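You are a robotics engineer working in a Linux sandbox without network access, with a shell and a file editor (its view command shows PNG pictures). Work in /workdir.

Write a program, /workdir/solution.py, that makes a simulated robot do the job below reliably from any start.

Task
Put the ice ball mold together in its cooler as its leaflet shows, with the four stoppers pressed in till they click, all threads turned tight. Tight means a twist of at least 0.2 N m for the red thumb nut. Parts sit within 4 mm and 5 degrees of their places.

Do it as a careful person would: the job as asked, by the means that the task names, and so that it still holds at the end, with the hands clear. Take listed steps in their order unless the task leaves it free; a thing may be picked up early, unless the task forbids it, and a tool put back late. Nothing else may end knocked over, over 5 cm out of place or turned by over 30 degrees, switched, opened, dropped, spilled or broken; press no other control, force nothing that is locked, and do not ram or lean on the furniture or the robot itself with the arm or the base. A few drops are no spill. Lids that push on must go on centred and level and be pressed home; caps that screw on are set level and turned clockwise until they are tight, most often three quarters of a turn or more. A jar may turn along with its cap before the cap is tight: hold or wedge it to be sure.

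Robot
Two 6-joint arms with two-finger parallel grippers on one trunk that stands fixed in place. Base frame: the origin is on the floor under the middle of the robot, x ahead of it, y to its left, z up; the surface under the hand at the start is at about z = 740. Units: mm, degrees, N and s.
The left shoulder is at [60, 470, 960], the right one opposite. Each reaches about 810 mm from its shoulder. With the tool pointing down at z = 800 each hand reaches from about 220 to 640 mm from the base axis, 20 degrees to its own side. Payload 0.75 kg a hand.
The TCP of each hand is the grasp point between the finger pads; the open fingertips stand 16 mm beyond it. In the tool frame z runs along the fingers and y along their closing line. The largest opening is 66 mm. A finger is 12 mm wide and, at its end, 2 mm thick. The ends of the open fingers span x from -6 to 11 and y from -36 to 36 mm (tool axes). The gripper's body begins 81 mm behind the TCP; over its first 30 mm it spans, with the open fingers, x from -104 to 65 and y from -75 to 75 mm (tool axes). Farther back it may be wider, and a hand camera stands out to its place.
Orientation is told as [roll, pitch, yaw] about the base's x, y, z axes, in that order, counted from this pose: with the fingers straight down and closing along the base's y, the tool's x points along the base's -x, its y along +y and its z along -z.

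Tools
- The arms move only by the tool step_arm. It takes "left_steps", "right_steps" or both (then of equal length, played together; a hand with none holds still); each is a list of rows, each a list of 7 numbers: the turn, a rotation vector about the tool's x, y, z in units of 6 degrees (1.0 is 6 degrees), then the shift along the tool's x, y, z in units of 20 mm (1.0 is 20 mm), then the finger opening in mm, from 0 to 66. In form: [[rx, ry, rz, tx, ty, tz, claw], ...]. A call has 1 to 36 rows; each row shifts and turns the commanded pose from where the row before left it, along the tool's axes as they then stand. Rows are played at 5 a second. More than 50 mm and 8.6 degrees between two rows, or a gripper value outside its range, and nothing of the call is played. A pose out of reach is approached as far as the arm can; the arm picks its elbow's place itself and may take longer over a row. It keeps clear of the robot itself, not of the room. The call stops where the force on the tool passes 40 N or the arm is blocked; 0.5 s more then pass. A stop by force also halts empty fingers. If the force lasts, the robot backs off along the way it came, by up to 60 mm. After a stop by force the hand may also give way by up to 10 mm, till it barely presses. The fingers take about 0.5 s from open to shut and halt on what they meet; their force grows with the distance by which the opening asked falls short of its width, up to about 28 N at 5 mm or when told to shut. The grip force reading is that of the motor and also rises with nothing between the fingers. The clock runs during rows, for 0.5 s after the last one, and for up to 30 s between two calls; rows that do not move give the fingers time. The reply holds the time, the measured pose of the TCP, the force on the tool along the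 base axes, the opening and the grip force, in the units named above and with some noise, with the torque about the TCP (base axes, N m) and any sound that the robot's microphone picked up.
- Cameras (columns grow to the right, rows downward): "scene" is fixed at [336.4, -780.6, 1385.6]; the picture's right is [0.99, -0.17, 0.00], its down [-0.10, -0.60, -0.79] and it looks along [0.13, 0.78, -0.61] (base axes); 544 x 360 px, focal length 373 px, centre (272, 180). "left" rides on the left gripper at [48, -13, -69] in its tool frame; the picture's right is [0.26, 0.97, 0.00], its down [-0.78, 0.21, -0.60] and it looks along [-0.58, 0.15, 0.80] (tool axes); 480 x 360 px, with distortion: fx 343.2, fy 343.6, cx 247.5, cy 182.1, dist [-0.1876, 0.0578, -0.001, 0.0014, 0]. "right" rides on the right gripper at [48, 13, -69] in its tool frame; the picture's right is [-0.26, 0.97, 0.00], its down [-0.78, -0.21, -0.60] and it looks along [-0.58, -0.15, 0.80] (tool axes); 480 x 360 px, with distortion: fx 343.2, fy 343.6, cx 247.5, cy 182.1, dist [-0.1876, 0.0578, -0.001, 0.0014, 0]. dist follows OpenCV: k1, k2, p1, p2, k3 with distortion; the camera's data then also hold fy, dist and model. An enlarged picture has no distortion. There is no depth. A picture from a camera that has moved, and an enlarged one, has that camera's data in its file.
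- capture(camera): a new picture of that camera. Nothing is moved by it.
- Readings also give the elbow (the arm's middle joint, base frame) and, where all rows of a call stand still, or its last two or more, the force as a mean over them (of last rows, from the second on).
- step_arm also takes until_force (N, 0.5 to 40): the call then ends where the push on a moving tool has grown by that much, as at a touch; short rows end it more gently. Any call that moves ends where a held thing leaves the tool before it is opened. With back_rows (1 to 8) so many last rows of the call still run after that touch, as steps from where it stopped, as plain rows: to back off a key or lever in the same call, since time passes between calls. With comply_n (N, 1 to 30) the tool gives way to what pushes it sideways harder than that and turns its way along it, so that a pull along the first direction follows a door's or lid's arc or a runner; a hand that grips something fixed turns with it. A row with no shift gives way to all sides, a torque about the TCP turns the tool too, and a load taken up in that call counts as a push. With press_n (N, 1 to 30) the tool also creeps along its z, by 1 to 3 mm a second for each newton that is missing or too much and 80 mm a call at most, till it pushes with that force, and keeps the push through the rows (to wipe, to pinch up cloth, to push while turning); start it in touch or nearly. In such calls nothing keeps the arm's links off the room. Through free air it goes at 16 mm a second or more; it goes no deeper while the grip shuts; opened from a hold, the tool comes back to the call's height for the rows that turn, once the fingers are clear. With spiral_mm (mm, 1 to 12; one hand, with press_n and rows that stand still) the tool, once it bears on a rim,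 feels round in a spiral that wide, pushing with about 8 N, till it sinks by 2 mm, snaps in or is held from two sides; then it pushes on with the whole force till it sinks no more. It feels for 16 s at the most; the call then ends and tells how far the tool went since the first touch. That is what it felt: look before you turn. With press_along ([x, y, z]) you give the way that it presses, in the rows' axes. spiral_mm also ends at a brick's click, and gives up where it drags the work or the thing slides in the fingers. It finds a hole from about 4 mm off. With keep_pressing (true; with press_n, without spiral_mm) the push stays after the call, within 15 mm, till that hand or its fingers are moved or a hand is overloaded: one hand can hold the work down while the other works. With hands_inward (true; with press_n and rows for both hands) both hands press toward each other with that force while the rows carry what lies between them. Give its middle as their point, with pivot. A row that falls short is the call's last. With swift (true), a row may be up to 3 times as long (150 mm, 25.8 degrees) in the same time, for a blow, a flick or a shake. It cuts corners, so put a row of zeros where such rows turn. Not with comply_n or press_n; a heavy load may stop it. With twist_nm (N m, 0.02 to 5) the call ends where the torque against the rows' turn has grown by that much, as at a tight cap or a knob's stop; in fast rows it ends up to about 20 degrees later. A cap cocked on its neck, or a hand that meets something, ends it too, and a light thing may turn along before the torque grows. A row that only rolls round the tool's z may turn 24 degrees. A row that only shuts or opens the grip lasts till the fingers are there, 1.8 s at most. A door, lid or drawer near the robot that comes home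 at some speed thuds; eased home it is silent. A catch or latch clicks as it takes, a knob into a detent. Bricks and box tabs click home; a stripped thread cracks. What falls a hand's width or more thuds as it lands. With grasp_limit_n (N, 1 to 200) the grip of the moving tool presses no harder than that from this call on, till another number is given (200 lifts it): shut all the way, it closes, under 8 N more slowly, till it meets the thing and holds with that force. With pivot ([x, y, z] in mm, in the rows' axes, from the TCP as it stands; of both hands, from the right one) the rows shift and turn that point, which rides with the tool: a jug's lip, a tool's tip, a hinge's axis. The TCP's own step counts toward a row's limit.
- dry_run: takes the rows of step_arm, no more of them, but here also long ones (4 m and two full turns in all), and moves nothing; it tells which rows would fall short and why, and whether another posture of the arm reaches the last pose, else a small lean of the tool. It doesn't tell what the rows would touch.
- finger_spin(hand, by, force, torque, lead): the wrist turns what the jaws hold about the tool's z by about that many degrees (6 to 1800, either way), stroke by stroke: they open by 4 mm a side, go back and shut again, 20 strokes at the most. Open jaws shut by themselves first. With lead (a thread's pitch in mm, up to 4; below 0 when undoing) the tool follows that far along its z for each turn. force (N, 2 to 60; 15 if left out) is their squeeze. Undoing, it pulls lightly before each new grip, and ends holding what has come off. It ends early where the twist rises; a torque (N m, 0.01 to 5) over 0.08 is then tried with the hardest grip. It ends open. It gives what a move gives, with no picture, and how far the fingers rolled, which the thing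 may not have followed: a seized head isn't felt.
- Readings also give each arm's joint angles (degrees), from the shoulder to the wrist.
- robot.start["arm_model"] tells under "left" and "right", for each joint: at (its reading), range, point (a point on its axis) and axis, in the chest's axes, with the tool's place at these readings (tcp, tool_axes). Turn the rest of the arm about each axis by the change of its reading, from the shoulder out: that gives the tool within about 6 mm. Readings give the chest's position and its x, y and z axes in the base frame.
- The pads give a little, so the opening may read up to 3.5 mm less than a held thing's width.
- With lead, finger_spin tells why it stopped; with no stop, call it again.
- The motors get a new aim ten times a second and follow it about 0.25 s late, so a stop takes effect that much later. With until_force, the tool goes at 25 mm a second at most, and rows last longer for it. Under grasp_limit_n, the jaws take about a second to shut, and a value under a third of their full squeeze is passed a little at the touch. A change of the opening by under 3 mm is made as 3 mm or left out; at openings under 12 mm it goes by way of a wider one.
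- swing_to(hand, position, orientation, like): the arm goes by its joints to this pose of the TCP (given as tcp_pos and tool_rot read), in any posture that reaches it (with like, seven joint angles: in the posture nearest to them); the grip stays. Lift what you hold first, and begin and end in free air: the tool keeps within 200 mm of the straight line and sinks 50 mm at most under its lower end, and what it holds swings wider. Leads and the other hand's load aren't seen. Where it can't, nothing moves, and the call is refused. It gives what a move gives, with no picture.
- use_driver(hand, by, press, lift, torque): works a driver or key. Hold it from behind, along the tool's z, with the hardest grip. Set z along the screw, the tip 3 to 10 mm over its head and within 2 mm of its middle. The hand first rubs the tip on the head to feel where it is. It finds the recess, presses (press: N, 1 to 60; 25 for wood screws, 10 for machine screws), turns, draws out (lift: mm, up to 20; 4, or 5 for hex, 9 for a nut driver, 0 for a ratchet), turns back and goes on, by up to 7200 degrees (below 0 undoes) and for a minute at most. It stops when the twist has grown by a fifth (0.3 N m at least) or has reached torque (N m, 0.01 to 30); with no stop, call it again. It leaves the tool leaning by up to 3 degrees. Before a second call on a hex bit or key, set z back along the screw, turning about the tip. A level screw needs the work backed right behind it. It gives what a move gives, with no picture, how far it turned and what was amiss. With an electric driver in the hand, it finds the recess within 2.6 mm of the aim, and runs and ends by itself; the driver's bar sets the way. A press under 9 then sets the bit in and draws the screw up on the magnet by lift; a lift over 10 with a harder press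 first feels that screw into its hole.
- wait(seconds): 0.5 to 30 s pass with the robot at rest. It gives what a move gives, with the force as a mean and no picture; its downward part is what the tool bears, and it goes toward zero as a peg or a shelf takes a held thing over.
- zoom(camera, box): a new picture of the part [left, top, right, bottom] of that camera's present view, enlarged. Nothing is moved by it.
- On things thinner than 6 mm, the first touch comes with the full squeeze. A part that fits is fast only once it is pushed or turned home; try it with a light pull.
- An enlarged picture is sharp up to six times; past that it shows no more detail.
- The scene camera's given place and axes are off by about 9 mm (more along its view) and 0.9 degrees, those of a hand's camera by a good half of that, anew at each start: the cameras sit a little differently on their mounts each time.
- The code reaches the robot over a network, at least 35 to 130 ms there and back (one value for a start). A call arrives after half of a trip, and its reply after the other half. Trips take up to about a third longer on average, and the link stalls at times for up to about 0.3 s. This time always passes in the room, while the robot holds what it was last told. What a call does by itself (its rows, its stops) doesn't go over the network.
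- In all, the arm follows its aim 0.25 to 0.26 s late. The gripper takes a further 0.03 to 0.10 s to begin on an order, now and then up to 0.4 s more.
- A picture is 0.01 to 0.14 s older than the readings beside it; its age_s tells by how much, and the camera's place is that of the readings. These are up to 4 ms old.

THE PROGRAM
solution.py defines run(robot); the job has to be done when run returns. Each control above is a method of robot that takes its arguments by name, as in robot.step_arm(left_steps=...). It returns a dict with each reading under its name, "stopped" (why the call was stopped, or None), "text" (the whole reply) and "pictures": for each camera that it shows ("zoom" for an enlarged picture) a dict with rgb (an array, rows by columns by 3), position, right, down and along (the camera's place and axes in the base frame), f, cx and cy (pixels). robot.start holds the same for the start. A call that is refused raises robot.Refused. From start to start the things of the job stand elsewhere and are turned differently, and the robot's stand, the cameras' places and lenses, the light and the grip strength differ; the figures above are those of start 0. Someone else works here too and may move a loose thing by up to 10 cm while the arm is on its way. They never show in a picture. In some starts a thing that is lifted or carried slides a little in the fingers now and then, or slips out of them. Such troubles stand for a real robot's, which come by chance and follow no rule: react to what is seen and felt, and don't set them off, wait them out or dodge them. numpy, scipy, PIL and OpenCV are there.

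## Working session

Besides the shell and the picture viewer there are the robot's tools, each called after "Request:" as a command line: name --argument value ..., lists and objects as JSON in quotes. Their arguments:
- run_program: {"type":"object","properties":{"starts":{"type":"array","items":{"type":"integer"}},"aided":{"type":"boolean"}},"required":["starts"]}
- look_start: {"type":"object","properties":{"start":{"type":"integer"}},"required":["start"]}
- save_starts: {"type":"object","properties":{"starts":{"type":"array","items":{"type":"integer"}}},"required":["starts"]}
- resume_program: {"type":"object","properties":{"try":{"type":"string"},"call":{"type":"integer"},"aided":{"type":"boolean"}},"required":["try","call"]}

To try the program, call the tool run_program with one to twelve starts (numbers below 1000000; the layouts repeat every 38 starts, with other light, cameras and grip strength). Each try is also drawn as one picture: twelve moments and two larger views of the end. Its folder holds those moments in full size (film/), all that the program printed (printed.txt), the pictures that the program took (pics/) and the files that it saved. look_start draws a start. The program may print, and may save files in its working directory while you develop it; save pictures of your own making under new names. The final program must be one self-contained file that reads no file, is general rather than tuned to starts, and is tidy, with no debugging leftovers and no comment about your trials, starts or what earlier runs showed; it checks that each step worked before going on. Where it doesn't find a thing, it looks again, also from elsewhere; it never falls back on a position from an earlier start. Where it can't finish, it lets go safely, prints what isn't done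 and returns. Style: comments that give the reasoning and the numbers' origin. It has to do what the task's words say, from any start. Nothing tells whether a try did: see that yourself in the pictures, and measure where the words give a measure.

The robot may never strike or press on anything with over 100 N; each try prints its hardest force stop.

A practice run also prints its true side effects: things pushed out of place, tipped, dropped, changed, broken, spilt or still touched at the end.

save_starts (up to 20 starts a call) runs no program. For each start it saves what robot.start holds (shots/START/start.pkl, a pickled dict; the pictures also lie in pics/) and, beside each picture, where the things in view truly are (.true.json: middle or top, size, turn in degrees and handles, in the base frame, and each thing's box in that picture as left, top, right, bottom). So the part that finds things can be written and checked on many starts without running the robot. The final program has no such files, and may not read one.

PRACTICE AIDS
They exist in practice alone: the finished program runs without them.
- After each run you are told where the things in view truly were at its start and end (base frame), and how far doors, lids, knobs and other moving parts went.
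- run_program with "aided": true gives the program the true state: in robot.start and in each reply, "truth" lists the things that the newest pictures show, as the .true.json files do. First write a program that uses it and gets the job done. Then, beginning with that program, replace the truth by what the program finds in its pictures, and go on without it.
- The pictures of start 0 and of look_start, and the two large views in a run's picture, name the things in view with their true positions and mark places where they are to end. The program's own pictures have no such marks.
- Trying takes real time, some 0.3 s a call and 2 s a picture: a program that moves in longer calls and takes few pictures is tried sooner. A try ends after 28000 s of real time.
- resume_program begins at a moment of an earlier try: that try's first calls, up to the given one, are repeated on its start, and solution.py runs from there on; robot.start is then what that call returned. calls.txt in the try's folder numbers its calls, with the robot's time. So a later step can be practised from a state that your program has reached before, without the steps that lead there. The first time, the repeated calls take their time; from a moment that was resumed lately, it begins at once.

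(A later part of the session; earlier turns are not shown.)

Request:
run_program --starts '[305,312,316,319,322,323,325,327,328,329,330,332]'

```text
start 305: the program ran to its end; ended at 1534 s after 1109 calls; force stops 0; side effects: none; picture: runs/047_start305/film.png
truly, at the start (base frame, mm): mold cooler middle [427.0, 87.0, 768.0], turned -89.0 degrees; water pan middle [386.0, -117.0, 763.0], turned -89.0 degrees; mold carrier middle [550.0, -114.0, 789.0], turned -89.0 degrees; blue mold cup middle [388.0, 430.0, 766.0], turned -89.0 degrees; white mold dome middle [468.0, 431.0, 770.0], turned -89.0 degrees; blue mold cup middle [389.0, 363.0, 766.0], turned -89.0 degrees; white mold dome middle [469.0, 364.0, 770.0], turned -89.0 degrees; blue mold cup middle [390.0, 296.0, 766.0], turned -89.0 degrees; white mold dome middle [470.0, 297.0, 770.0], turned -89.0 degrees; blue mold cup middle [392.0, 229.0, 766.0], turned -89.0 degrees; white mold dome middle [472.0, 230.0, 770.0], turned -89.0 degrees; clamp plate middle [369.0, -307.0, 761.0], turned -89.0 degrees; cooler hood middle [541.0, -304.0, 808.0], turned -89.0 degrees; orange stopper middle [548.0, 444.0, 761.0], turned -89.0 degrees; orange stopper middle [549.0, 402.0, 761.0], turned -89.0 degrees; orange stopper middle [549.0, 360.0, 761.0], turned -89.0 degrees
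truly, at the end (base frame, mm): mold cooler middle [334.0, 67.0, 768.0], turned -88.0 degrees; blue mold cup middle [300.0, 33.0, 799.0], turned -32.0 degrees; white mold dome middle [366.0, 102.0, 832.0], turned -30.0 degrees; white mold dome middle [298.0, 101.0, 832.0], turned -149.0 degrees; white mold dome middle [300.0, 33.0, 832.0], turned -71.0 degrees; white mold dome middle [367.0, 34.0, 832.0], turned -26.0 degrees; cooler hood middle [333.0, 67.0, 848.0], turned -88.0 degrees; orange stopper middle [298.0, 101.0, 858.0], turned -66.0 degrees; orange stopper middle [367.0, 34.0, 858.0], turned 164.0 degrees; orange stopper middle [366.0, 102.0, 858.0], turned 71.0 degrees; orange stopper middle [300.0, 33.0, 858.0], turned 43.0 degrees; red thumb nut middle [335.0, 6.0, 854.0], turned 118.0 degrees; red thumb nut middle [332.0, 128.0, 854.0], turned -177.0 degrees; folded green t-shirt middle [439.0, -579.0, 769.0], turned -89.0 degrees; folded green t-shirt middle [456.0, -574.0, 749.0], turned -91.0 degrees; mold board middle [469.0, 331.0, 749.0], turned -89.0 degrees
DONE

start 312: the program ran to its end; ended at 1638 s after 1121 calls; force stops 1, the hardest at 40 N; side effects: none; picture: runs/047_start312/film.png
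truly, at the start (base frame, mm): mold cooler middle [461.0, -64.0, 768.0], turned -92.0 degrees; water pan middle [377.0, -256.0, 763.0], turned -92.0 degrees; mold carrier middle [537.0, -275.0, 789.0], turned -90.0 degrees; blue mold cup middle [386.0, 292.0, 766.0], turned -93.0 degrees; white mold dome middle [466.0, 288.0, 770.0], turned -93.0 degrees; blue mold cup middle [383.0, 225.0, 766.0], turned -93.0 degrees; white mold dome middle [463.0, 221.0, 770.0], turned -93.0 degrees; blue mold cup middle [380.0, 158.0, 766.0], turned -93.0 degrees; white mold dome middle [460.0, 154.0, 770.0], turned -93.0 degrees; blue mold cup middle [377.0, 91.0, 766.0], turned -93.0 degrees; white mold dome middle [457.0, 87.0, 770.0], turned -93.0 degrees; clamp plate middle [353.0, -465.0, 761.0], turned -90.0 degrees; cooler hood middle [525.0, -465.0, 808.0], turned -90.0 degrees; orange stopper middle [546.0, 297.0, 761.0], turned -93.0 degrees; orange stopper middle [544.0, 255.0, 761.0], turned -93.0 degrees; orange stopper middle [542.0, 213.0, 761.0], turned -93.0 degrees
truly, at the end (base frame, mm): mold cooler middle [332.0, -41.0, 768.0], turned -91.0 degrees; water pan middle [332.0, -41.0, 765.0], turned 89.0 degrees; blue mold cup middle [367.0, -8.0, 799.0], turned 9.0 degrees; white mold dome middle [299.0, -5.0, 832.0], turned 133.0 degrees; blue mold cup middle [297.0, -74.0, 799.0], turned 131.0 degrees; white mold dome middle [367.0, -8.0, 832.0], turned 73.0 degrees; blue mold cup middle [366.0, -75.0, 799.0], turned 67.0 degrees; white mold dome middle [297.0, -74.0, 832.0], turned -121.0 degrees; blue mold cup middle [299.0, -6.0, 799.0], turned -47.0 degrees; white mold dome middle [365.0, -76.0, 832.0], turned -111.0 degrees; cooler hood middle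 [333.0, -41.0, 848.0], turned 89.0 degrees; orange stopper middle [299.0, -5.0, 858.0], turned 146.0 degrees; orange stopper middle [367.0, -8.0, 857.0], turned 88.0 degrees; orange stopper middle [297.0, -74.0, 857.0], turned -84.0 degrees; orange stopper middle [366.0, -76.0, 857.0], turned -84.0 degrees; red thumb nut middle [334.0, 20.0, 854.0], turned -3.0 degrees
DONE

start 316: the program ran to its end; ended at 1540 s after 1100 calls; force stops 1, the hardest at 41 N; side effects: none; picture: runs/047_start316/film.png
truly, at the start (base frame, mm): mold cooler middle [469.0, 77.0, 768.0], turned -87.0 degrees; water pan middle [405.0, -115.0, 763.0], turned -89.0 degrees; mold carrier middle [569.0, -111.0, 789.0], turned -89.0 degrees; blue mold cup middle [418.0, 440.0, 766.0], turned -92.0 degrees; white mold dome middle [498.0, 437.0, 770.0], turned -92.0 degrees; blue mold cup middle [416.0, 373.0, 766.0], turned -92.0 degrees; white mold dome middle [496.0, 370.0, 770.0], turned -92.0 degrees; blue mold cup middle [414.0, 306.0, 766.0], turned -92.0 degrees; white mold dome middle [494.0, 303.0, 770.0], turned -92.0 degrees; blue mold cup middle [412.0, 239.0, 766.0], turned -92.0 degrees; white mold dome middle [492.0, 236.0, 770.0], turned -92.0 degrees; clamp plate middle [390.0, -305.0, 761.0], turned -89.0 degrees; cooler hood middle [562.0, -301.0, 808.0], turned -89.0 degrees; orange stopper middle [555.0, 455.0, 756.0], turned 147.0 degrees; orange stopper middle [568.0, 427.0, 756.0], turned -81.0 degrees; orange stopper middle [545.0, 373.0, 756.0], turned 164.0 degrees
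truly, at the end (base frame, mm): mold cooler middle [382.0, 93.0, 768.0], turned -89.0 degrees; blue mold cup middle [348.0, 59.0, 799.0], turned -33.0 degrees; white mold dome middle [348.0, 59.0, 832.0], turned -1.0 degrees; blue mold cup middle [416.0, 127.0, 799.0], turned -133.0 degrees; white mold dome middle [416.0, 60.0, 832.0], turned -169.0 degrees; blue mold cup middle [416.0, 60.0, 799.0], turned -31.0 degrees; white mold dome middle [346.0, 127.0, 832.0], turned 114.0 degrees; blue mold cup middle [347.0, 127.0, 799.0], turned 46.0 degrees; white mold dome middle [416.0, 127.0, 832.0], turned -140.0 degrees; cooler hood middle [381.0, 93.0, 848.0], turned -89.0 degrees; orange stopper middle [416.0, 127.0, 857.0], turned 57.0 degrees; orange stopper middle [346.0, 127.0, 858.0], turned 6.0 degrees; orange stopper middle [416.0, 60.0, 857.0], turned 35.0 degrees; orange stopper middle [349.0, 59.0, 858.0], turned 24.0 degrees; red thumb nut middle [380.0, 154.0, 854.0], turned 32.0 degrees; folded green t-shirt middle [489.0, -579.0, 769.0], turned -89.0 degrees
DONE

start 319: the program ran to its end; ended at 1702 s after 1192 calls; force stops 0; side effects: none; picture: runs/047_start319/film.png
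truly, at the start (base frame, mm): mold cooler middle [557.0, -73.0, 768.0], turned -91.0 degrees; water pan middle [378.0, -285.0, 763.0], turned 170.0 degrees; mold carrier middle [551.0, -252.0, 789.0], turned -179.0 degrees; blue mold cup middle [425.0, 290.0, 766.0], turned -90.0 degrees; white mold dome middle [505.0, 290.0, 770.0], turned -90.0 degrees; blue mold cup middle [425.0, 223.0, 766.0], turned -90.0 degrees; white mold dome middle [505.0, 223.0, 770.0], turned -90.0 degrees; blue mold cup middle [425.0, 156.0, 766.0], turned -90.0 degrees; white mold dome middle [505.0, 156.0, 770.0], turned -90.0 degrees; blue mold cup middle [396.0, 69.0, 766.0], turned -30.0 degrees; white mold dome middle [505.0, 89.0, 770.0], turned -90.0 degrees; clamp plate middle [403.0, -465.0, 761.0], turned -90.0 degrees; cooler hood middle [575.0, -465.0, 808.0], turned -90.0 degrees; orange stopper middle [567.0, 326.0, 756.0], turned -136.0 degrees; orange stopper middle [585.0, 260.0, 761.0], turned -90.0 degrees; orange stopper middle [585.0, 218.0, 761.0], turned -90.0 degrees
truly, at the end (base frame, mm): mold cooler middle [381.0, -47.0, 768.0], turned -92.0 degrees; cooler hood middle [381.0, -47.0, 848.0], turned 178.0 degrees; cooler parts board middle [505.0, -375.0, 744.0], turned -90.0 degrees; folded green t-shirt middle [489.0, -729.0, 769.0], turned -89.0 degrees; folded green t-shirt middle [506.0, -724.0, 749.0], turned -91.0 degrees; mold board middle [506.0, 190.0, 749.0], turned -90.0 degrees
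DONE

start 322: the program ran to its end; ended at 1628 s after 1119 calls; force stops 1, the hardest at 40 N; side effects: none; picture: runs/047_start322/film.png
truly, at the start (base frame, mm): mold cooler middle [443.0, 139.0, 768.0], turned -102.0 degrees; water pan middle [352.0, -59.0, 763.0], turned -90.0 degrees; mold carrier middle [516.0, -58.0, 789.0], turned -90.0 degrees; blue mold cup middle [375.0, 490.0, 766.0], turned -90.0 degrees; white mold dome middle [455.0, 490.0, 770.0], turned -90.0 degrees; blue mold cup middle [375.0, 423.0, 766.0], turned -90.0 degrees; white mold dome middle [455.0, 423.0, 770.0], turned -90.0 degrees; blue mold cup middle [375.0, 356.0, 766.0], turned -90.0 degrees; white mold dome middle [455.0, 356.0, 770.0], turned -90.0 degrees; blue mold cup middle [375.0, 289.0, 766.0], turned -90.0 degrees; white mold dome middle [455.0, 289.0, 770.0], turned -90.0 degrees; clamp plate middle [333.0, -250.0, 761.0], turned -90.0 degrees; cooler hood middle [505.0, -248.0, 808.0], turned -90.0 degrees; orange stopper middle [574.0, 556.0, 748.0], turned -131.0 degrees; orange stopper middle [535.0, 460.0, 761.0], turned -90.0 degrees; orange stopper middle [535.0, 418.0, 761.0], turned -90.0 degrees
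truly, at the end (base frame, mm): mold cooler middle [337.0, 123.0, 768.0], turned -90.0 degrees; blue mold cup middle [302.0, 89.0, 799.0], turned -151.0 degrees; white mold dome middle [371.0, 158.0, 832.0], turned -30.0 degrees; blue mold cup middle [371.0, 89.0, 799.0], turned 149.0 degrees; white mold dome middle [303.0, 158.0, 832.0], turned 139.0 degrees; blue mold cup middle [370.0, 158.0, 799.0], turned 72.0 degrees; white mold dome middle [370.0, 90.0, 832.0], turned -31.0 degrees; blue mold cup middle [303.0, 157.0, 799.0], turned 92.0 degrees; white mold dome middle [302.0, 90.0, 832.0], turned -37.0 degrees; cooler hood middle [336.0, 122.0, 848.0], turned -90.0 degrees; orange stopper middle [303.0, 158.0, 857.0], turned 12.0 degrees; orange stopper middle [371.0, 158.0, 858.0], turned -51.0 degrees; orange stopper middle [370.0, 90.0, 857.0], turned 103.0 degrees; orange stopper middle [302.0, 90.0, 857.0], turned 47.0 degrees; red thumb nut middle [336.0, 62.0, 854.0], turned 13.0 degrees; red thumb nut middle [337.0, 184.0, 854.0], turned -43.0 degrees
DONE

start 323: the program ran to its end; ended at 1492 s after 1034 calls; force stops 1, the hardest at 40 N; side effects: none; picture: runs/047_start323/film.png
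truly, at the start (base frame, mm): mold cooler middle [407.0, 32.0, 768.0], turned 168.0 degrees; water pan middle [343.0, -181.0, 763.0], turned -77.0 degrees; mold carrier middle [546.0, -165.0, 789.0], turned -90.0 degrees; blue mold cup middle [375.0, 390.0, 766.0], turned -90.0 degrees; white mold dome middle [455.0, 390.0, 770.0], turned -90.0 degrees; blue mold cup middle [375.0, 323.0, 766.0], turned -90.0 degrees; white mold dome middle [455.0, 323.0, 770.0], turned -90.0 degrees; blue mold cup middle [375.0, 256.0, 766.0], turned -90.0 degrees; white mold dome middle [455.0, 256.0, 770.0], turned -90.0 degrees; blue mold cup middle [375.0, 189.0, 766.0], turned -90.0 degrees; white mold dome middle [455.0, 189.0, 770.0], turned -90.0 degrees; clamp plate middle [363.0, -356.0, 761.0], turned -90.0 degrees; cooler hood middle [535.0, -355.0, 808.0], turned -90.0 degrees; orange stopper middle [518.0, 417.0, 756.0], turned -156.0 degrees; orange stopper middle [506.0, 367.0, 756.0], turned -157.0 degrees; orange stopper middle [536.0, 297.0, 756.0], turned -130.0 degrees
truly, at the end (base frame, mm): mold cooler middle [344.0, 29.0, 768.0], turned -180.0 degrees; blue mold cup middle [378.0, 64.0, 799.0], turned -14.0 degrees; white mold dome middle [311.0, -4.0, 832.0], turned -47.0 degrees; white mold dome middle [310.0, 65.0, 832.0], turned 51.0 degrees; white mold dome middle [378.0, 64.0, 832.0], turned 104.0 degrees; white mold dome middle [379.0, -3.0, 832.0], turned 14.0 degrees; cooler hood middle [343.0, 29.0, 848.0], turned -180.0 degrees; orange stopper middle [310.0, 65.0, 857.0], turned 26.0 degrees; orange stopper middle [378.0, 64.0, 857.0], turned 42.0 degrees; orange stopper middle [311.0, -4.0, 857.0], turned -70.0 degrees; orange stopper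 middle [379.0, -3.0, 857.0], turned 33.0 degrees; red thumb nut middle [345.0, -31.0, 854.0], turned 95.0 degrees; red thumb nut middle [345.0, 91.0, 854.0], turned 70.0 degrees; folded green t-shirt middle [439.0, -629.0, 769.0], turned -89.0 degrees; folded green t-shirt middle [456.0, -624.0, 749.0], turned -91.0 degrees; mold board middle [455.0, 290.0, 749.0], turned -90.0 degrees
DONE

start 325: the program ran to its end; ended at 1693 s after 1153 calls; force stops 0; side effects: none; picture: runs/047_start325/film.png
truly, at the start (base frame, mm): mold cooler middle [441.0, -13.0, 768.0], turned -91.0 degrees; water pan middle [346.0, -212.0, 763.0], turned -89.0 degrees; mold carrier middle [510.0, -208.0, 789.0], turned -89.0 degrees; blue mold cup middle [377.0, 342.0, 766.0], turned -91.0 degrees; white mold dome middle [457.0, 340.0, 770.0], turned -91.0 degrees; blue mold cup middle [376.0, 275.0, 766.0], turned -91.0 degrees; white mold dome middle [456.0, 273.0, 770.0], turned -91.0 degrees; blue mold cup middle [375.0, 208.0, 766.0], turned -91.0 degrees; white mold dome middle [455.0, 206.0, 770.0], turned -91.0 degrees; blue mold cup middle [373.0, 141.0, 766.0], turned -91.0 degrees; white mold dome middle [453.0, 139.0, 770.0], turned -91.0 degrees; clamp plate middle [330.0, -402.0, 761.0], turned -89.0 degrees; cooler hood middle [502.0, -398.0, 808.0], turned -89.0 degrees; orange stopper middle [575.0, 365.0, 756.0], turned 135.0 degrees; orange stopper middle [537.0, 308.0, 761.0], turned -91.0 degrees; orange stopper middle [511.0, 261.0, 756.0], turned -109.0 degrees
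truly, at the end (base frame, mm): mold cooler middle [338.0, 7.0, 768.0], turned -92.0 degrees; blue mold cup middle [302.0, -27.0, 799.0], turned -35.0 degrees; white mold dome middle [372.0, 40.0, 832.0], turned -13.0 degrees; blue mold cup middle [370.0, -28.0, 799.0], turned 55.0 degrees; white mold dome middle [303.0, 42.0, 832.0], turned 103.0 degrees; blue mold cup middle [303.0, 41.0, 799.0], turned 96.0 degrees; white mold dome middle [370.0, -29.0, 832.0], turned 23.0 degrees; blue mold cup middle [373.0, 40.0, 799.0], turned -104.0 degrees; white mold dome middle [302.0, -27.0, 832.0], turned -101.0 degrees; cooler hood middle [337.0, 7.0, 848.0], turned 88.0 degrees; orange stopper middle [372.0, 40.0, 857.0], turned 31.0 degrees; orange stopper middle [370.0, -29.0, 857.0], turned 105.0 degrees; orange stopper middle [303.0, 42.0, 857.0], turned 1.0 degrees; orange stopper middle [302.0, -27.0, 857.0], turned 44.0 degrees; red thumb nut middle [339.0, 68.0, 854.0], turned 93.0 degrees; red thumb nut middle [335.0, -54.0, 854.0], turned 154.0 degrees
DONE

start 327: the program ran to its end; ended at 345 s after 189 calls; force stops 0; side effects: none; picture: runs/047_start327/film.png
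truly, at the start (base frame, mm): mold cooler middle [526.0, 31.0, 768.0], turned 167.0 degrees; water pan middle [423.0, -175.0, 763.0], turned -90.0 degrees; mold carrier middle [587.0, -175.0, 789.0], turned -90.0 degrees; blue mold cup middle [425.0, 390.0, 766.0], turned -90.0 degrees; white mold dome middle [505.0, 390.0, 770.0], turned -90.0 degrees; blue mold cup middle [425.0, 323.0, 766.0], turned -90.0 degrees; white mold dome middle [505.0, 323.0, 770.0], turned -90.0 degrees; blue mold cup middle [425.0, 256.0, 766.0], turned -90.0 degrees; white mold dome middle [505.0, 256.0, 770.0], turned -90.0 degrees; blue mold cup middle [425.0, 189.0, 766.0], turned -90.0 degrees; white mold dome middle [505.0, 189.0, 770.0], turned -90.0 degrees; clamp plate middle [403.0, -365.0, 761.0], turned -90.0 degrees; cooler hood middle [575.0, -365.0, 808.0], turned -90.0 degrees; orange stopper middle [583.0, 421.0, 756.0], turned 75.0 degrees; orange stopper middle [585.0, 360.0, 761.0], turned -90.0 degrees; orange stopper middle [593.0, 297.0, 756.0], turned 143.0 degrees
truly, at the end (base frame, mm): mold cooler middle [384.0, 14.0, 768.0], turned -179.0 degrees; water pan middle [384.0, 14.0, 765.0], turned -90.0 degrees; mold carrier middle [383.0, 14.0, 821.0], turned -89.0 degrees; blue mold cup middle [425.0, 390.0, 766.0], turned -90.0 degrees; white mold dome middle [505.0, 390.0, 770.0], turned -90.0 degrees; blue mold cup middle [425.0, 323.0, 766.0], turned -90.0 degrees; white mold dome middle [505.0, 323.0, 770.0], turned -90.0 degrees; blue mold cup middle [425.0, 256.0, 766.0], turned -90.0 degrees; white mold dome middle [505.0, 256.0, 770.0], turned -90.0 degrees; blue mold cup middle [425.0, 189.0, 766.0], turned -90.0 degrees; white mold dome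 middle [505.0, 189.0, 770.0], turned -90.0 degrees; clamp plate middle [403.0, -365.0, 761.0], turned -90.0 degrees; cooler hood middle [575.0, -365.0, 808.0], turned -90.0 degrees; orange stopper middle [583.0, 421.0, 756.0], turned 75.0 degrees; orange stopper middle [585.0, 360.0, 761.0], turned -90.0 degrees; orange stopper middle [593.0, 297.0, 756.0], turned 143.0 degrees
Setback("the cup isn't where it was") setting a cup in its place

start 328: the program ran to its end; ended at 1507 s after 1009 calls; force stops 0; side effects: none; picture: runs/047_start328/film.png
truly, at the start (base frame, mm): mold cooler middle [542.0, 146.0, 768.0], turned -92.0 degrees; water pan middle [429.0, -59.0, 763.0], turned -92.0 degrees; mold carrier middle [602.0, -44.0, 789.0], turned -82.0 degrees; blue mold cup middle [425.0, 490.0, 766.0], turned -90.0 degrees; white mold dome middle [505.0, 490.0, 770.0], turned -90.0 degrees; blue mold cup middle [425.0, 423.0, 766.0], turned -90.0 degrees; white mold dome middle [505.0, 423.0, 770.0], turned -90.0 degrees; blue mold cup middle [425.0, 356.0, 766.0], turned -90.0 degrees; white mold dome middle [505.0, 356.0, 770.0], turned -90.0 degrees; blue mold cup middle [425.0, 289.0, 766.0], turned -90.0 degrees; white mold dome middle [505.0, 289.0, 770.0], turned -90.0 degrees; clamp plate middle [404.0, -248.0, 761.0], turned -92.0 degrees; cooler hood middle [576.0, -253.0, 808.0], turned -92.0 degrees; orange stopper middle [603.0, 505.0, 756.0], turned 93.0 degrees; orange stopper middle [585.0, 460.0, 761.0], turned -90.0 degrees; orange stopper middle [602.0, 401.0, 756.0], turned 96.0 degrees
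truly, at the end (base frame, mm): mold cooler middle [358.0, 128.0, 768.0], turned -88.0 degrees; blue mold cup middle [393.0, 94.0, 799.0], turned -31.0 degrees; white mold dome middle [322.0, 160.0, 832.0], turned -88.0 degrees; blue mold cup middle [322.0, 160.0, 799.0], turned 75.0 degrees; white mold dome middle [393.0, 95.0, 832.0], turned -72.0 degrees; blue mold cup middle [390.0, 163.0, 799.0], turned -108.0 degrees; white mold dome middle [324.0, 93.0, 832.0], turned 138.0 degrees; blue mold cup middle [325.0, 92.0, 799.0], turned 148.0 degrees; white mold dome middle [390.0, 163.0, 832.0], turned -58.0 degrees; cooler hood middle [358.0, 127.0, 848.0], turned 2.0 degrees; orange stopper middle [324.0, 93.0, 858.0], turned -151.0 degrees; orange stopper middle [393.0, 95.0, 858.0], turned 29.0 degrees; orange stopper middle [390.0, 163.0, 858.0], turned 29.0 degrees; orange stopper middle [322.0, 160.0, 857.0], turned -9.0 degrees; red thumb nut middle [355.0, 188.0, 854.0], turned 103.0 degrees; red thumb nut middle [360.0, 66.0, 854.0], turned 96.0 degrees
DONE

start 329: the program ran to its end; ended at 1736 s after 1209 calls; force stops 0; side effects: none; picture: runs/047_start329/film.png
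truly, at the start (base frame, mm): mold cooler middle [452.0, 124.0, 768.0], turned -100.0 degrees; water pan middle [431.0, -70.0, 763.0], turned -90.0 degrees; mold carrier middle [595.0, -70.0, 789.0], turned -90.0 degrees; blue mold cup middle [406.0, 482.0, 766.0], turned -85.0 degrees; white mold dome middle [486.0, 489.0, 770.0], turned -85.0 degrees; blue mold cup middle [411.0, 416.0, 766.0], turned -85.0 degrees; white mold dome middle [491.0, 422.0, 770.0], turned -85.0 degrees; blue mold cup middle [417.0, 349.0, 766.0], turned -85.0 degrees; white mold dome middle [497.0, 355.0, 770.0], turned -85.0 degrees; blue mold cup middle [422.0, 282.0, 766.0], turned -85.0 degrees; white mold dome middle [502.0, 289.0, 770.0], turned -85.0 degrees; clamp plate middle [372.0, -252.0, 761.0], turned 87.0 degrees; cooler hood middle [584.0, -260.0, 808.0], turned -90.0 degrees; orange stopper middle [531.0, 572.0, 748.0], turned -43.0 degrees; orange stopper middle [590.0, 370.0, 756.0], turned -31.0 degrees; orange stopper middle [554.0, 408.0, 756.0], turned -132.0 degrees
truly, at the end (base frame, mm): mold cooler middle [377.0, 112.0, 768.0], turned -88.0 degrees; blue mold cup middle [411.0, 80.0, 799.0], turned 152.0 degrees; white mold dome middle [342.0, 146.0, 832.0], turned 22.0 degrees; blue mold cup middle [410.0, 148.0, 799.0], turned -154.0 degrees; white mold dome middle [409.0, 148.0, 832.0], turned -126.0 degrees; blue mold cup middle [343.0, 79.0, 799.0], turned -30.0 degrees; white mold dome middle [411.0, 80.0, 832.0], turned -83.0 degrees; blue mold cup middle [342.0, 146.0, 799.0], turned 91.0 degrees; white mold dome middle [343.0, 79.0, 832.0], turned -103.0 degrees; cooler hood middle [378.0, 112.0, 848.0], turned -88.0 degrees; orange stopper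 middle [343.0, 79.0, 857.0], turned -122.0 degrees; orange stopper middle [409.0, 148.0, 857.0], turned 19.0 degrees; orange stopper middle [342.0, 146.0, 857.0], turned 10.0 degrees; red thumb nut middle [375.0, 174.0, 854.0], turned 24.0 degrees; folded green t-shirt middle [489.0, -529.0, 769.0], turned -89.0 degrees; folded green t-shirt middle [506.0, -524.0, 749.0], turned -91.0 degrees
DONE

start 330: the program ran to its end; ended at 1313 s after 934 calls; force stops 0; side effects: none; picture: runs/047_start330/film.png
truly, at the start (base frame, mm): mold cooler middle [552.0, 118.0, 768.0], turned 176.0 degrees; water pan middle [423.0, -75.0, 763.0], turned -90.0 degrees; mold carrier middle [587.0, -75.0, 789.0], turned -90.0 degrees; blue mold cup middle [425.0, 490.0, 766.0], turned -90.0 degrees; white mold dome middle [505.0, 490.0, 770.0], turned -90.0 degrees; blue mold cup middle [425.0, 423.0, 766.0], turned -90.0 degrees; white mold dome middle [505.0, 423.0, 770.0], turned -90.0 degrees; blue mold cup middle [425.0, 356.0, 766.0], turned -90.0 degrees; white mold dome middle [505.0, 356.0, 770.0], turned -90.0 degrees; blue mold cup middle [404.0, 273.0, 766.0], turned 107.0 degrees; white mold dome middle [505.0, 289.0, 770.0], turned -90.0 degrees; clamp plate middle [394.0, -240.0, 761.0], turned -178.0 degrees; cooler hood middle [575.0, -265.0, 808.0], turned -90.0 degrees; orange stopper middle [585.0, 502.0, 761.0], turned -90.0 degrees; orange stopper middle [585.0, 460.0, 761.0], turned -90.0 degrees; orange stopper middle [585.0, 418.0, 761.0], turned -90.0 degrees
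truly, at the end (base frame, mm): mold cooler middle [371.0, 113.0, 768.0], turned -176.0 degrees; blue mold cup middle [406.0, 82.0, 799.0], turned 149.0 degrees; white mold dome middle [403.0, 150.0, 832.0], turned -130.0 degrees; blue mold cup middle [335.0, 146.0, 799.0], turned 77.0 degrees; white mold dome middle [335.0, 145.0, 832.0], turned -178.0 degrees; blue mold cup middle [339.0, 77.0, 799.0], turned -28.0 degrees; white mold dome middle [406.0, 82.0, 832.0], turned -69.0 degrees; blue mold cup middle [403.0, 150.0, 799.0], turned 52.0 degrees; white mold dome middle [339.0, 77.0, 832.0], turned 51.0 degrees; cooler hood middle [370.0, 113.0, 848.0], turned 4.0 degrees; orange stopper middle [403.0, 150.0, 858.0], turned 14.0 degrees; orange stopper middle [335.0, 145.0, 857.0], turned 60.0 degrees; orange stopper middle [339.0, 77.0, 857.0], turned 0.0 degrees; orange stopper middle [406.0, 82.0, 858.0], turned 64.0 degrees; red thumb nut middle [367.0, 174.0, 854.0], turned -74.0 degrees; red thumb nut middle [374.0, 52.0, 854.0], turned 72.0 degrees
DONE

start 332: the program ran to its end; ended at 1640 s after 1137 calls; force stops 0; side effects: none; picture: runs/047_start332/film.png
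truly, at the start (base frame, mm): mold cooler middle [550.0, -14.0, 768.0], turned 84.0 degrees; water pan middle [415.0, -208.0, 763.0], turned -91.0 degrees; mold carrier middle [579.0, -212.0, 789.0], turned -91.0 degrees; blue mold cup middle [425.0, 340.0, 766.0], turned -90.0 degrees; white mold dome middle [505.0, 340.0, 770.0], turned -90.0 degrees; blue mold cup middle [425.0, 273.0, 766.0], turned -90.0 degrees; white mold dome middle [505.0, 273.0, 770.0], turned -90.0 degrees; blue mold cup middle [425.0, 206.0, 766.0], turned -90.0 degrees; white mold dome middle [505.0, 206.0, 770.0], turned -90.0 degrees; blue mold cup middle [425.0, 139.0, 766.0], turned -90.0 degrees; white mold dome middle [505.0, 139.0, 770.0], turned -90.0 degrees; clamp plate middle [391.0, -398.0, 761.0], turned -91.0 degrees; cooler hood middle [563.0, -401.0, 808.0], turned -91.0 degrees; orange stopper middle [578.0, 375.0, 756.0], turned 156.0 degrees; orange stopper middle [563.0, 315.0, 756.0], turned -133.0 degrees; orange stopper middle [558.0, 278.0, 756.0], turned -90.0 degrees
truly, at the end (base frame, mm): mold cooler middle [385.0, 4.0, 768.0], turned 88.0 degrees; blue mold cup middle [353.0, 40.0, 799.0], turned 53.0 degrees; white mold dome middle [353.0, 41.0, 832.0], turned -7.0 degrees; blue mold cup middle [418.0, -31.0, 799.0], turned 72.0 degrees; white mold dome middle [348.0, -27.0, 832.0], turned -124.0 degrees; blue mold cup middle [421.0, 36.0, 799.0], turned -119.0 degrees; white mold dome middle [421.0, 37.0, 832.0], turned 91.0 degrees; blue mold cup middle [348.0, -27.0, 799.0], turned -48.0 degrees; white mold dome middle [418.0, -30.0, 832.0], turned -109.0 degrees; cooler hood middle [384.0, 4.0, 848.0], turned -92.0 degrees; orange stopper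 middle [353.0, 41.0, 857.0], turned 39.0 degrees; orange stopper middle [421.0, 37.0, 857.0], turned 47.0 degrees; orange stopper middle [348.0, -27.0, 858.0], turned -158.0 degrees; orange stopper middle [418.0, -30.0, 857.0], turned 76.0 degrees; red thumb nut middle [388.0, 65.0, 854.0], turned 15.0 degrees; red thumb nut middle [382.0, -56.0, 854.0], turned -100.0 degrees
DONE
```

```bash
cd /workdir/dev; python3 st.py 47
```

```text
305 !308 the fingers didn't close on the dome; hoo@1090 x2 [0.63, 3.03, 0.43] 
     W 13:0.07 13:0.09 6:0.44 13:0.09 13:0.31 6:0.39 13:0.19 8:0.40 6:0.49 13:0.38 6:0.43 6:0.40 | H 0.09 0.01 0.07 0.04 0.51
312 uns@478; uns@577; hoo@1100 x2 [1.15, 3.65, 0.27] 
     W 13:0.07 13:0.08 13:0.21 13:0.12 10:0.36 6:0.37 10:0.39 13:0.32 6:0.35 6:0.40 | H 0.06 0.03 -0. 0.07 0.34
316 cup@246 x1 [1.41, 0.09, 0.17]; hoo@1083 x2 [1.27, 2.61, 0.77] 
     W 13:0.10 13:0.29 6:0.33 13:0.14 6:0.50 6:0.44 | H 0.04 -0.01 0.07 -0.05 0.33
319 car@184 x1 [1.34, 0.24, 0.02]; uns@440; hoo@1174 x2 [0.56, 3.79, 0.15] 
     W 13:0.08 13:0.07 13:0.34 13:0.13 13:0.28 11:0.44 7:0.55 10:0.56 6:0.61 6:0.55 | H 0.15 0. 0.18 -0.01 0.46
322 pan@140 x2 [0.96, -0.42, 0.52]; car@200 x2 [1.41, 0.15, 0.08]; uns@882; hoo@1097 x2 [1.23, 3.02, 0.12] 
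     W 13:0.11 13:0.10 13:0.24 13:0.12 6:0.47 13:0.34 6:0.41 6:0.53 | H 0.07 -0.16 0.16 -0.03 0.33
323 pan@119 x1 [1.84, 1.41, 1.55]; hoo@1013 x2 [1.58, 2.94, 0.25] 
     W 13:0.20 13:0.26 13:0.13 13:0.10 13:0.34 6:0.44 6:0.43 | H -0.1 -0.04 0.05 0.06 0.36
325 !346 the dome isn't where it was; uns@543; hoo@1135 x2 [0.73, 3.07, 0.52] 
     W 13:0.11 11:0.38 13:0.29 13:0.27 13:0.11 6:0.42 8:0.43 7:0.48 6:0.47 6:0.43 | H 0.19 -0.04 0.11 0.04 0.42
327 pan@122 x1 [1.75, 2.1, 1.33]; !157 the cup isn't where it was; !161 the cup isn't where it was; !165 the cup isn't where it was; !169 the cup isn't where it was; !173 the cup isn't where it was; !177 the cup isn't where it was; !181 the cup isn't where it was; !185 the cup isn't where it was; !189 the cup isn't where it was 
     W  | H 
328 car@160 x1 [1.45, 0.29, 0.18]; hoo@988 x2 [0.42, 3.12, 0.31] 
     W 13:0.12 9:0.39 13:0.19 6:0.42 6:0.44 | H 0.09 -0.14 0.1 0.04 0.6
329 !451 the thumb nut isn't where it was; hoo@1189 x2 [1.41, 3.27, 0.23] 
     W 13:0.11 13:0.11 13:0.41 13:0.08 13:0.43 13:0.16 6:0.54 6:0.42 | H 0.22 -0.02 0.16 0.13 0.45
330 cup@290 x1 [1.48, 0.07, 0.14]; hoo@916 x2 [0.61, 2.65, 0.9] 
     W 13:0.13 13:0.12 6:0.36 6:0.47 | H 0.18 -0.02 0.19 0.01 0.59
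332 !260 the cup isn't where it was; uns@350; hoo@1117 x4 [1.12, 3.3, 0.39] 
     W 13:0.08 8:0.31 13:0.15 13:0.50 13:0.14 13:0.30 6:0.51 6:0.42 | H 0.06 -0.02 0.17 0.09 0.35
```

```bash
cd /workdir/dev && ./lg 47 327 | head -80; ls src; wc -l src/*.py
```

```text
   0    0 == checkpoint 0 0 finding the parts
  46   99    locate thumb nut [599.21 225.98 752.8 ] (array([596.82, 226.62, 756.66]), 0)
  50  111    locate stopper [597.37 359.27 765.5 ] (array([597.2 , 359.09, 763.09]), 2)
  54  121    locate stopper [597.8  421.55 753.5 ] (array([594.43, 420.31, 758.11]), 89)
  58  133    locate stopper [604.39 285.36 753.5 ] (array([604.62, 295.43, 758.18]), 90)
  64  151    locate thumb nut [597.74 170.81 752.8 ] (array([596.84, 175.55, 755.79]), 0)
  68  161    locate stopper [597.05 273.   765.5 ] (array([596.82, 273.87, 762.7 ]), 0)
  68  161 == checkpoint 68 1 fetching the cooler
  77  178    took cooler gap 12.5 [-0.08 -0.72  0.87  0.04 -0.01 -0.06]
  86  197    cooler at [394.43  11.34 739.98] 90.83722851132319 front 303.0
  86  197 == checkpoint 86 2 setting a water pan in its place
  86  197 plan water pan right 1.1 [ 433.03 -178.45  747.47] 0 lean 10 10 to [394.43  11.34 749.98] 0
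  95  213    took water pan gap 11.2 [-0.03 -0.31  0.1   0.11 -0.02  0.25]
  97  215    recover water pan False 0.65 [0. 0. 0. 0. 0. 0.]
 100  220    recover water pan False 0.65 [0. 0. 0. 0. 0. 0.]
 111  228    corner [ 1. -1.  0.] [-0.88 -1.42 -1.43 -0.22  0.06 -0.03] [-0.99 -1.01]
 112  229    corner [ 1. -1.  0.] [ 1.19 -0.65  0.11 -0.01 -0.21  0.26] [-0.99 -1.01]
 113  231    corner [ 1. -1.  0.] [ 0.83  1.26  2.02  0.25 -0.21  0.06] [-0.99 -1.01]
 122  242    rests False [1.75 2.1  1.33]
 122  242 == checkpoint 122 3 setting a carrier in its place
 122  242 plan carrier right 1.3 [ 597.56 -178.26  747.93] 0 lean 15 15 to [394.31  11.28 779.93] 0
 131  256    took carrier gap 12.9 [-0.06  0.04 -0.27  0.   -0.01  0.06]
 145  270    corner [1. 1. 0.] [-0.38 -0.42  0.53 -0.21  0.35 -0.24] [ 1.02 -0.98]
 146  271    corner [1. 1. 0.] [-4.1   1.77 -3.04 -0.35  0.31  0.14] [ 1.02 -0.98]
 147  272    corner [1. 1. 0.] [-1.53  1.2  -0.22  0.23  0.34 -0.2 ] [ 1.02 -0.98]
 154  279    rests False [0.94 0.11 0.05]
 154  279 == checkpoint 154 4 setting a cup in its place
 154  279 plan cup left 1.1 [434.46 320.47 755.57] 12 lean 4 15 to [427.06 -22.89 780.84] 0
 157  292    recover cup False 0.65 [0. 0. 0. 0. 0. 0.]
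 157  292 SETBACK the cup isn't where it was
 159  295 plan cup left 1.1 [434.99 320.87 754.8 ] 12 lean 3 15 to [427.08 -22.87 780.82] 0
 161  299    recover cup False 0.65 [0. 0. 0. 0. 0. 0.]
 161  299 SETBACK the cup isn't where it was
 163  302 plan cup left 1.1 [435.24 320.99 754.46] 11 lean 4 15 to [427.09 -22.87 780.81] 0
 165  306    recover cup False 0.65 [0. 0. 0. 0. 0. 0.]
 165  306 SETBACK the cup isn't where it was
 167  308 plan cup left 1.1 [435.35 321.13 754.19] 12 lean 4 15 to [427.11 -22.87 780.81] 0
 169  312    recover cup False 0.65 [0. 0. 0. 0. 0. 0.]
 169  312 SETBACK the cup isn't where it was
 171  315 plan cup left 1.1 [435.45 321.2  753.96] 11 lean 4 15 to [427.11 -22.89 780.81] 0
 173  319    recover cup False 0.65 [0. 0. 0. 0. 0. 0.]
 173  319 SETBACK the cup isn't where it was
 175  322 plan cup left 1.1 [435.49 321.24 753.75] 11 lean 4 15 to [427.12 -22.9  780.8 ] 0
 177  325    recover cup False 0.65 [0. 0. 0. 0. 0. 0.]
 177  325 SETBACK the cup isn't where it was
 179  328 plan cup left 1.1 [435.51 321.25 753.6 ] 11 lean 4 15 to [427.12 -22.92 780.8 ] 0
 181  332    recover cup False 0.65 [0. 0. 0. 0. 0. 0.]
 181  332 SETBACK the cup isn't where it was
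 183  335 plan cup left 1.1 [435.52 321.28 753.41] 11 lean 4 15 to [427.13 -22.93 780.8 ] 0
 185  339    recover cup False 0.65 [0. 0. 0. 0. 0. 0.]
 185  339 SETBACK the cup isn't where it was
 187  341 plan cup left 1.1 [435.52 321.31 753.29] 11 lean 4 15 to [427.13 -22.93 780.8 ] 0
 189  345    recover cup False 0.65 [0. 0. 0. 0. 0. 0.]
 189  345 SETBACK the cup isn't where it was
 189  345 cpu 46.869963336 real 638.9230732917786
00_head.py
10_geom.py
20_kin.py
30_shape.py
35_kinds.py
40_view.py
50_world.py
60_arm.py
70_survey.py
80_plan.py
85_handle.py
87_fasten.py
90_job.py
    11 src/00_head.py
    94 src/10_geom.py
    62 src/20_kin.py
   133 src/30_shape.py
   147 src/35_kinds.py
   334 src/40_view.py
   479 src/50_world.py
   321 src/60_arm.py
   200 src/70_survey.py
   277 src/80_plan.py
   229 src/85_handle.py
   136 src/87_fasten.py
   243 src/90_job.py
  2666 total
```

```bash
cd /workdir/dev && cat src/85_handle.py
```

```text
# ----------------------------------------------------------------------------
# Taking and setting down.
# ----------------------------------------------------------------------------

# Somebody may move a thing by up to 10 cm. These (x, y, yaw) cover that for the cooler.
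FAR_SHIFTS = [(x, y, yaw) for x, y in product(range(-90, 91, 30), repeat=2) for yaw in (-20, 0, 20)
              if np.hypot(x, y) < 115]


class Handler:
    """Picks and places under the eyes of both cameras."""

    def __init__(self, world, arms):
        self.world, self.arms = world, arms

    def confirm(self, arm, thing):
        """Looks at a thing; tells whether it is about where it was."""
        glance = arm.look(self.world.middle(thing), 3 * thing.shape.reach + 15)
        return thing.seen or glance.recover(thing)

    def take(self, plan):
        """Closes a hand on a thing, checking on the way that nobody has moved it."""
        world, arm, thing, grip = self.world, plan.arm, plan.thing, plan.grip

        def grasp():
            return nearest_twin(thing.kind, thing.pose, plan.start) @ plan.hold

        def still_there():
            return self.confirm(arm, thing) and norm(difference(grasp(), plan.start @ plan.hold)) < 12

        far = arm.pulled_in(backed(grasp(), 60 + thing.kind.radius))
        arm.opening = WIDE_OPEN
        arm.travel(far)
        there = still_there()
        if there:
            arm.opening = float(grip.opening)
            arm.glide(backed(grasp(), 22 + grip.depth), 12, rest=2)
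            there = still_there()
            # From close by, too little of a large part's outline may show to be sure of it.
            if not thing.seen and thing.kind in LARGE_PARTS:
                arm.glide(far, 20, rest=2)
                there = still_there()
        if not there:
            thing.misses = 0 if thing.seen else 3
            raise Setback(f"the {thing} isn't where it was")
        play = (grip.opening - grip.width) / 2
        arm.settle(backed(grasp(), 18 + grip.depth), min(play / 3, 1.2))
        for push in (0, 3, 6):
            arm.glide(grasp(), 5, push=push)
            if arm.pose[2, 3] < grasp()[2, 3] + 3:
                break
        else:
            world.failed_grasps.append(grasp())
            raise Setback(f"the fingers don't get down beside the {thing}")
        arm.settle(grasp(), 1.0, tries=2)
        arm.grip(0, grip.force)
        say('   took', thing, 'gap', arm.gap, difference(arm.pose, grasp()))
        if not -grip.give - 4.5 < arm.gap - grip.width < (-0.5 if grip.give else 2.5):
            world.failed_grasps.append(grasp())
            thing.misses, thing.may_have_tipped = 3, thing.kind is not COOLER
            raise Setback(f"the fingers didn't close on the {thing}")
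        # The pads centre the part and square it along their closing line.
        ideal = inv(plan.hold)
        shift = carried(PADS - ideal[:3, 3]) @ difference(inv(arm.pose) @ grasp() @ ideal, ideal)
        local = nudged(ideal, carried(ideal[:3, 3] - PADS) @ (shift * (1, 0, 1, 0, 1, 0)))
        world.put(thing, local, SLIDE, holder=arm.hand)
        arm.load, arm.plan = thing, plan

    def check_load(self, arm):
        """Measures anew how the part lies in the fingers."""
        if arm.gap > 5:
            self.world.shake([arm.load], SLIDE)
            self.confirm(arm, arm.load)
            say('   load', arm.load, arm.load.seen, 'gap', arm.gap, difference(arm.load.pose, inv(arm.plan.hold)))
            arm.play([], rest=1)
        if arm.gap < 5:
            raise Setback(f"the {arm.load} slipped out of the fingers")

    def lift(self, arm):
        """Raises a part straight out of its place, and above all that is round it in the cooler."""
        world, height = self.world, 22
        if world.covers(world.stack()[0], world.middle(arm.load)):
            top = max(thing.pose[2, 3] + thing.shape.height for thing in world.stack())
            height = max(height, top + 6 - apply(world.where(arm.load), arm.load.shape.point)[:, 2].min())
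        arm.glide(arm.pulled_in(raised(arm.pose, height)), 6, rest=2)
        self.check_load(arm)

    def watch(self, arm):
        """Posts the idle hand at its own side of the cooler, to see what the load hides."""
        point = self.world.all(COOLER)[0].pose[:3, 3] + UP * 80
        T = next(arm.viewpoints(point, 400, slant=55, roll=0), None)
        if T is None:
            arm.park()
        elif norm(difference(T, arm.pose)) > 30:
            arm.opening = WIDE_OPEN
            arm.travel(T)

    def compare(self, arm, thing, place):
        """Has both cameras look at a part and its place; tells whether one saw the part."""
        point = (self.world.middle(thing) + place) / 2
        width = 2.4 * thing.shape.reach + norm(self.world.middle(thing) - place) + 15
        seen = set()
        for one in (arm.other, arm):
            glance = one.look(point, width)
            if thing.holder and thing.misses and thing not in seen:
                glance.recover(thing)
            seen |= {other for other in self.world.things if other.seen}
            say('    ', one.hand, 'sees', thing.seen, sum(t.seen for t in self.world.stack()), '/', len(self.world.stack()))
        if not (seen - {thing}) & set(self.world.stack()) and arm.other.look().follow_stack(FAR_SHIFTS):
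            raise Setback("the cooler has been moved")
        return thing in seen

    def insert(self, plan, seat):
        """Lowers the held part into a seat. Where it stands up on a rim, it lifts and aims anew."""
        world, arm, thing = self.world, plan.arm, plan.thing

        def target(height):
            return raised(nearest_twin(thing.kind, seat.pose(), plan.goal) @ inv(thing.pose), height)

        arm.travel(arm.pulled_in(target(seat.rims[0] + 22)))
        self.watch(arm.other)
        self.check_load(arm)
        self.compare(arm, thing, seat.pose()[:3, 3])
        for rim, bottom in zip(seat.rims, [rim + 4 for rim in seat.rims[1:]] + [seat.stop]):
            for attempt in range(5):
                if world.room(arm.skin(target(seat.stop), [arm.gap], False), (thing,)) < -3:
                    raise Setback(f"the {thing} has shifted too far in the fingers")
                arm.glide(target(rim + 4))
                arm.settle(target(rim + 4), 1.2, thing.pose[:3, 3])
                world.shake([thing], SLIDE * (1 if attempt else 0.3))
                self.compare(arm, thing, seat.pose()[:3, 3])
                if arm.gap < 5:
                    raise Setback(f"the {thing} slipped out of the fingers")
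                arm.settle(target(rim + 3), seat.play, thing.pose[:3, 3])
                say('   above', difference(world.where(thing), target(rim + 3) @ thing.pose))
                top, aside = rim - 3.5, np.zeros(3)
                if seat.kind in SQUARE_PARTS:
                    top, aside = self._corner_first(arm, target, rim)
                if self._descend(arm, target, top, bottom, aside, seat.stop) < bottom + seat.drop:
                    break
                world.jostle()
                arm.glide(raised(arm.pose, 4))
            else:
                raise Setback(f"the {thing} doesn't go into its place")

    def _corner_first(self, arm, target, rim):
        """Dips one corner of a square part into the cooler, nudges it against both walls there,
        and levels it. That finds the opening from 4 mm off, where a level part has 1.3 mm.

        Returns the height that the part then has, and its shift toward that corner.
        """
        def dipped(corner, height, shift, tilt):
            T = target(height) @ arm.load.pose
            low = pose(arm.load.kind.radius * corner)
            return (T @ pose(shift * corner) @ low @ pose(rotvec=tilt * unit(np.cross(UP, corner)))
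                    @ inv(arm.load.pose @ low))

        corner = min((np.array([x, y, 0.0]) for x, y in product((1, -1), repeat=2)),
                     key=lambda one: arm.strain(dipped(one, rim + 3, -2.5, 7)))
        arm.glide(dipped(corner, rim + 3, -2.5, 7), 5)
        arm.settle(dipped(corner, rim + 3, -2.5, 7), 1.0, arm.load.pose[:3, 3])
        for shift, tilt in ((-2.5, 7), (2.8, 7), (2.3, 0)):
            arm.glide(dipped(corner, rim - 7.5, shift, tilt), 3)
            say('   corner', corner, difference(arm.pose, dipped(corner, rim - 7.5, shift, tilt)), (target(0) @ arm.load.pose)[:2, :3] @ corner)
        self.world.jostle(2)
        return rim - 11, (target(0) @ arm.load.pose)[:3, :3] @ corner * 1.8

    @staticmethod
    def _descend(arm, target, top, bottom, aside, stop):
        """Goes down in short steps, so that the soft arm never presses more than a few newtons.

        A part that rests by its weight is pushed only while it lags. One that is to be fastened
        is pushed on as far as it goes. Returns the height that the part gets to.
        """
        last_lag = -1 if stop else 1
        for share in np.linspace(1, 0, int(max(top - bottom, 0) / 12) + 2):
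            height = bottom + share * (top - bottom)
            T = pose(share * aside) @ target(height)
            for push in (0, 3, 6):
                arm.glide(T, 3, push=push)
                lag = arm.pose[2, 3] - T[2, 3]
                say('   down', round(height, 1), push, difference(arm.world.where(arm.load), T @ arm.load.pose))
                if lag < (1.8 if height > stop else last_lag):
                    break
            if lag > 1.8:
                break
        return height + lag

    def set_down(self, arm, goal):
        """Lays the held part on a free spot."""
        thing = arm.load
        arm.travel(arm.pulled_in(raised(goal @ inv(thing.pose), 25)))
        self.check_load(arm)
        T = goal @ inv(thing.pose)
        arm.glide(raised(T, 6), 6)
        arm.settle(raised(T, 6), 1.2)
        arm.glide(T, 3, push=2)
        self.let_go(arm)
        if not self.confirm(arm, thing):
            thing.misses, thing.may_have_tipped = 3, True

    def give_up_for_lost(self, arm):
        """Notes that a part has left the fingers; it will lie about straight below them."""
        world, thing = self.world, arm.load
        T = world.where(thing)
        T = raised(T, world.first_hit(T[:3, 3] + UP * 10, -UP)[2] - T[2, 3])
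        world.put(thing, T, (15, 15, 10, 15, 15, 15))
        thing.shape, thing.misses, thing.may_have_tipped = thing.kind.shape, 3, True
        arm.load = None

    def let_go(self, arm, back=30):
        """Opens the fingers a little, and fully once they are drawn off far enough for that."""
        thing, arm.load = arm.load, None
        if thing:
            self.world.put(thing, self.world.where(thing), (2, 2, 2, 3, 3, 2))
            thing.shape = thing.kind.shape
        arm.grip(arm.plan.grip.opening if thing else max(arm.opening, min(arm.gap + 10, WIDE_OPEN)))
        for up in np.arange(back / 2, 90, 10):
            T = arm.pulled_in(raised(backed(arm.pose, back / 2), up))
            if self.world.room(arm.skin(T, (arm.gap, WIDE_OPEN), False), ()) > 5:
                break
        arm.glide(T)
        arm.grip(WIDE_OPEN)

    @staticmethod
    def back_off(arm):
        arm.glide(arm.pulled_in(raised(arm.pose, 25)), 12)
```

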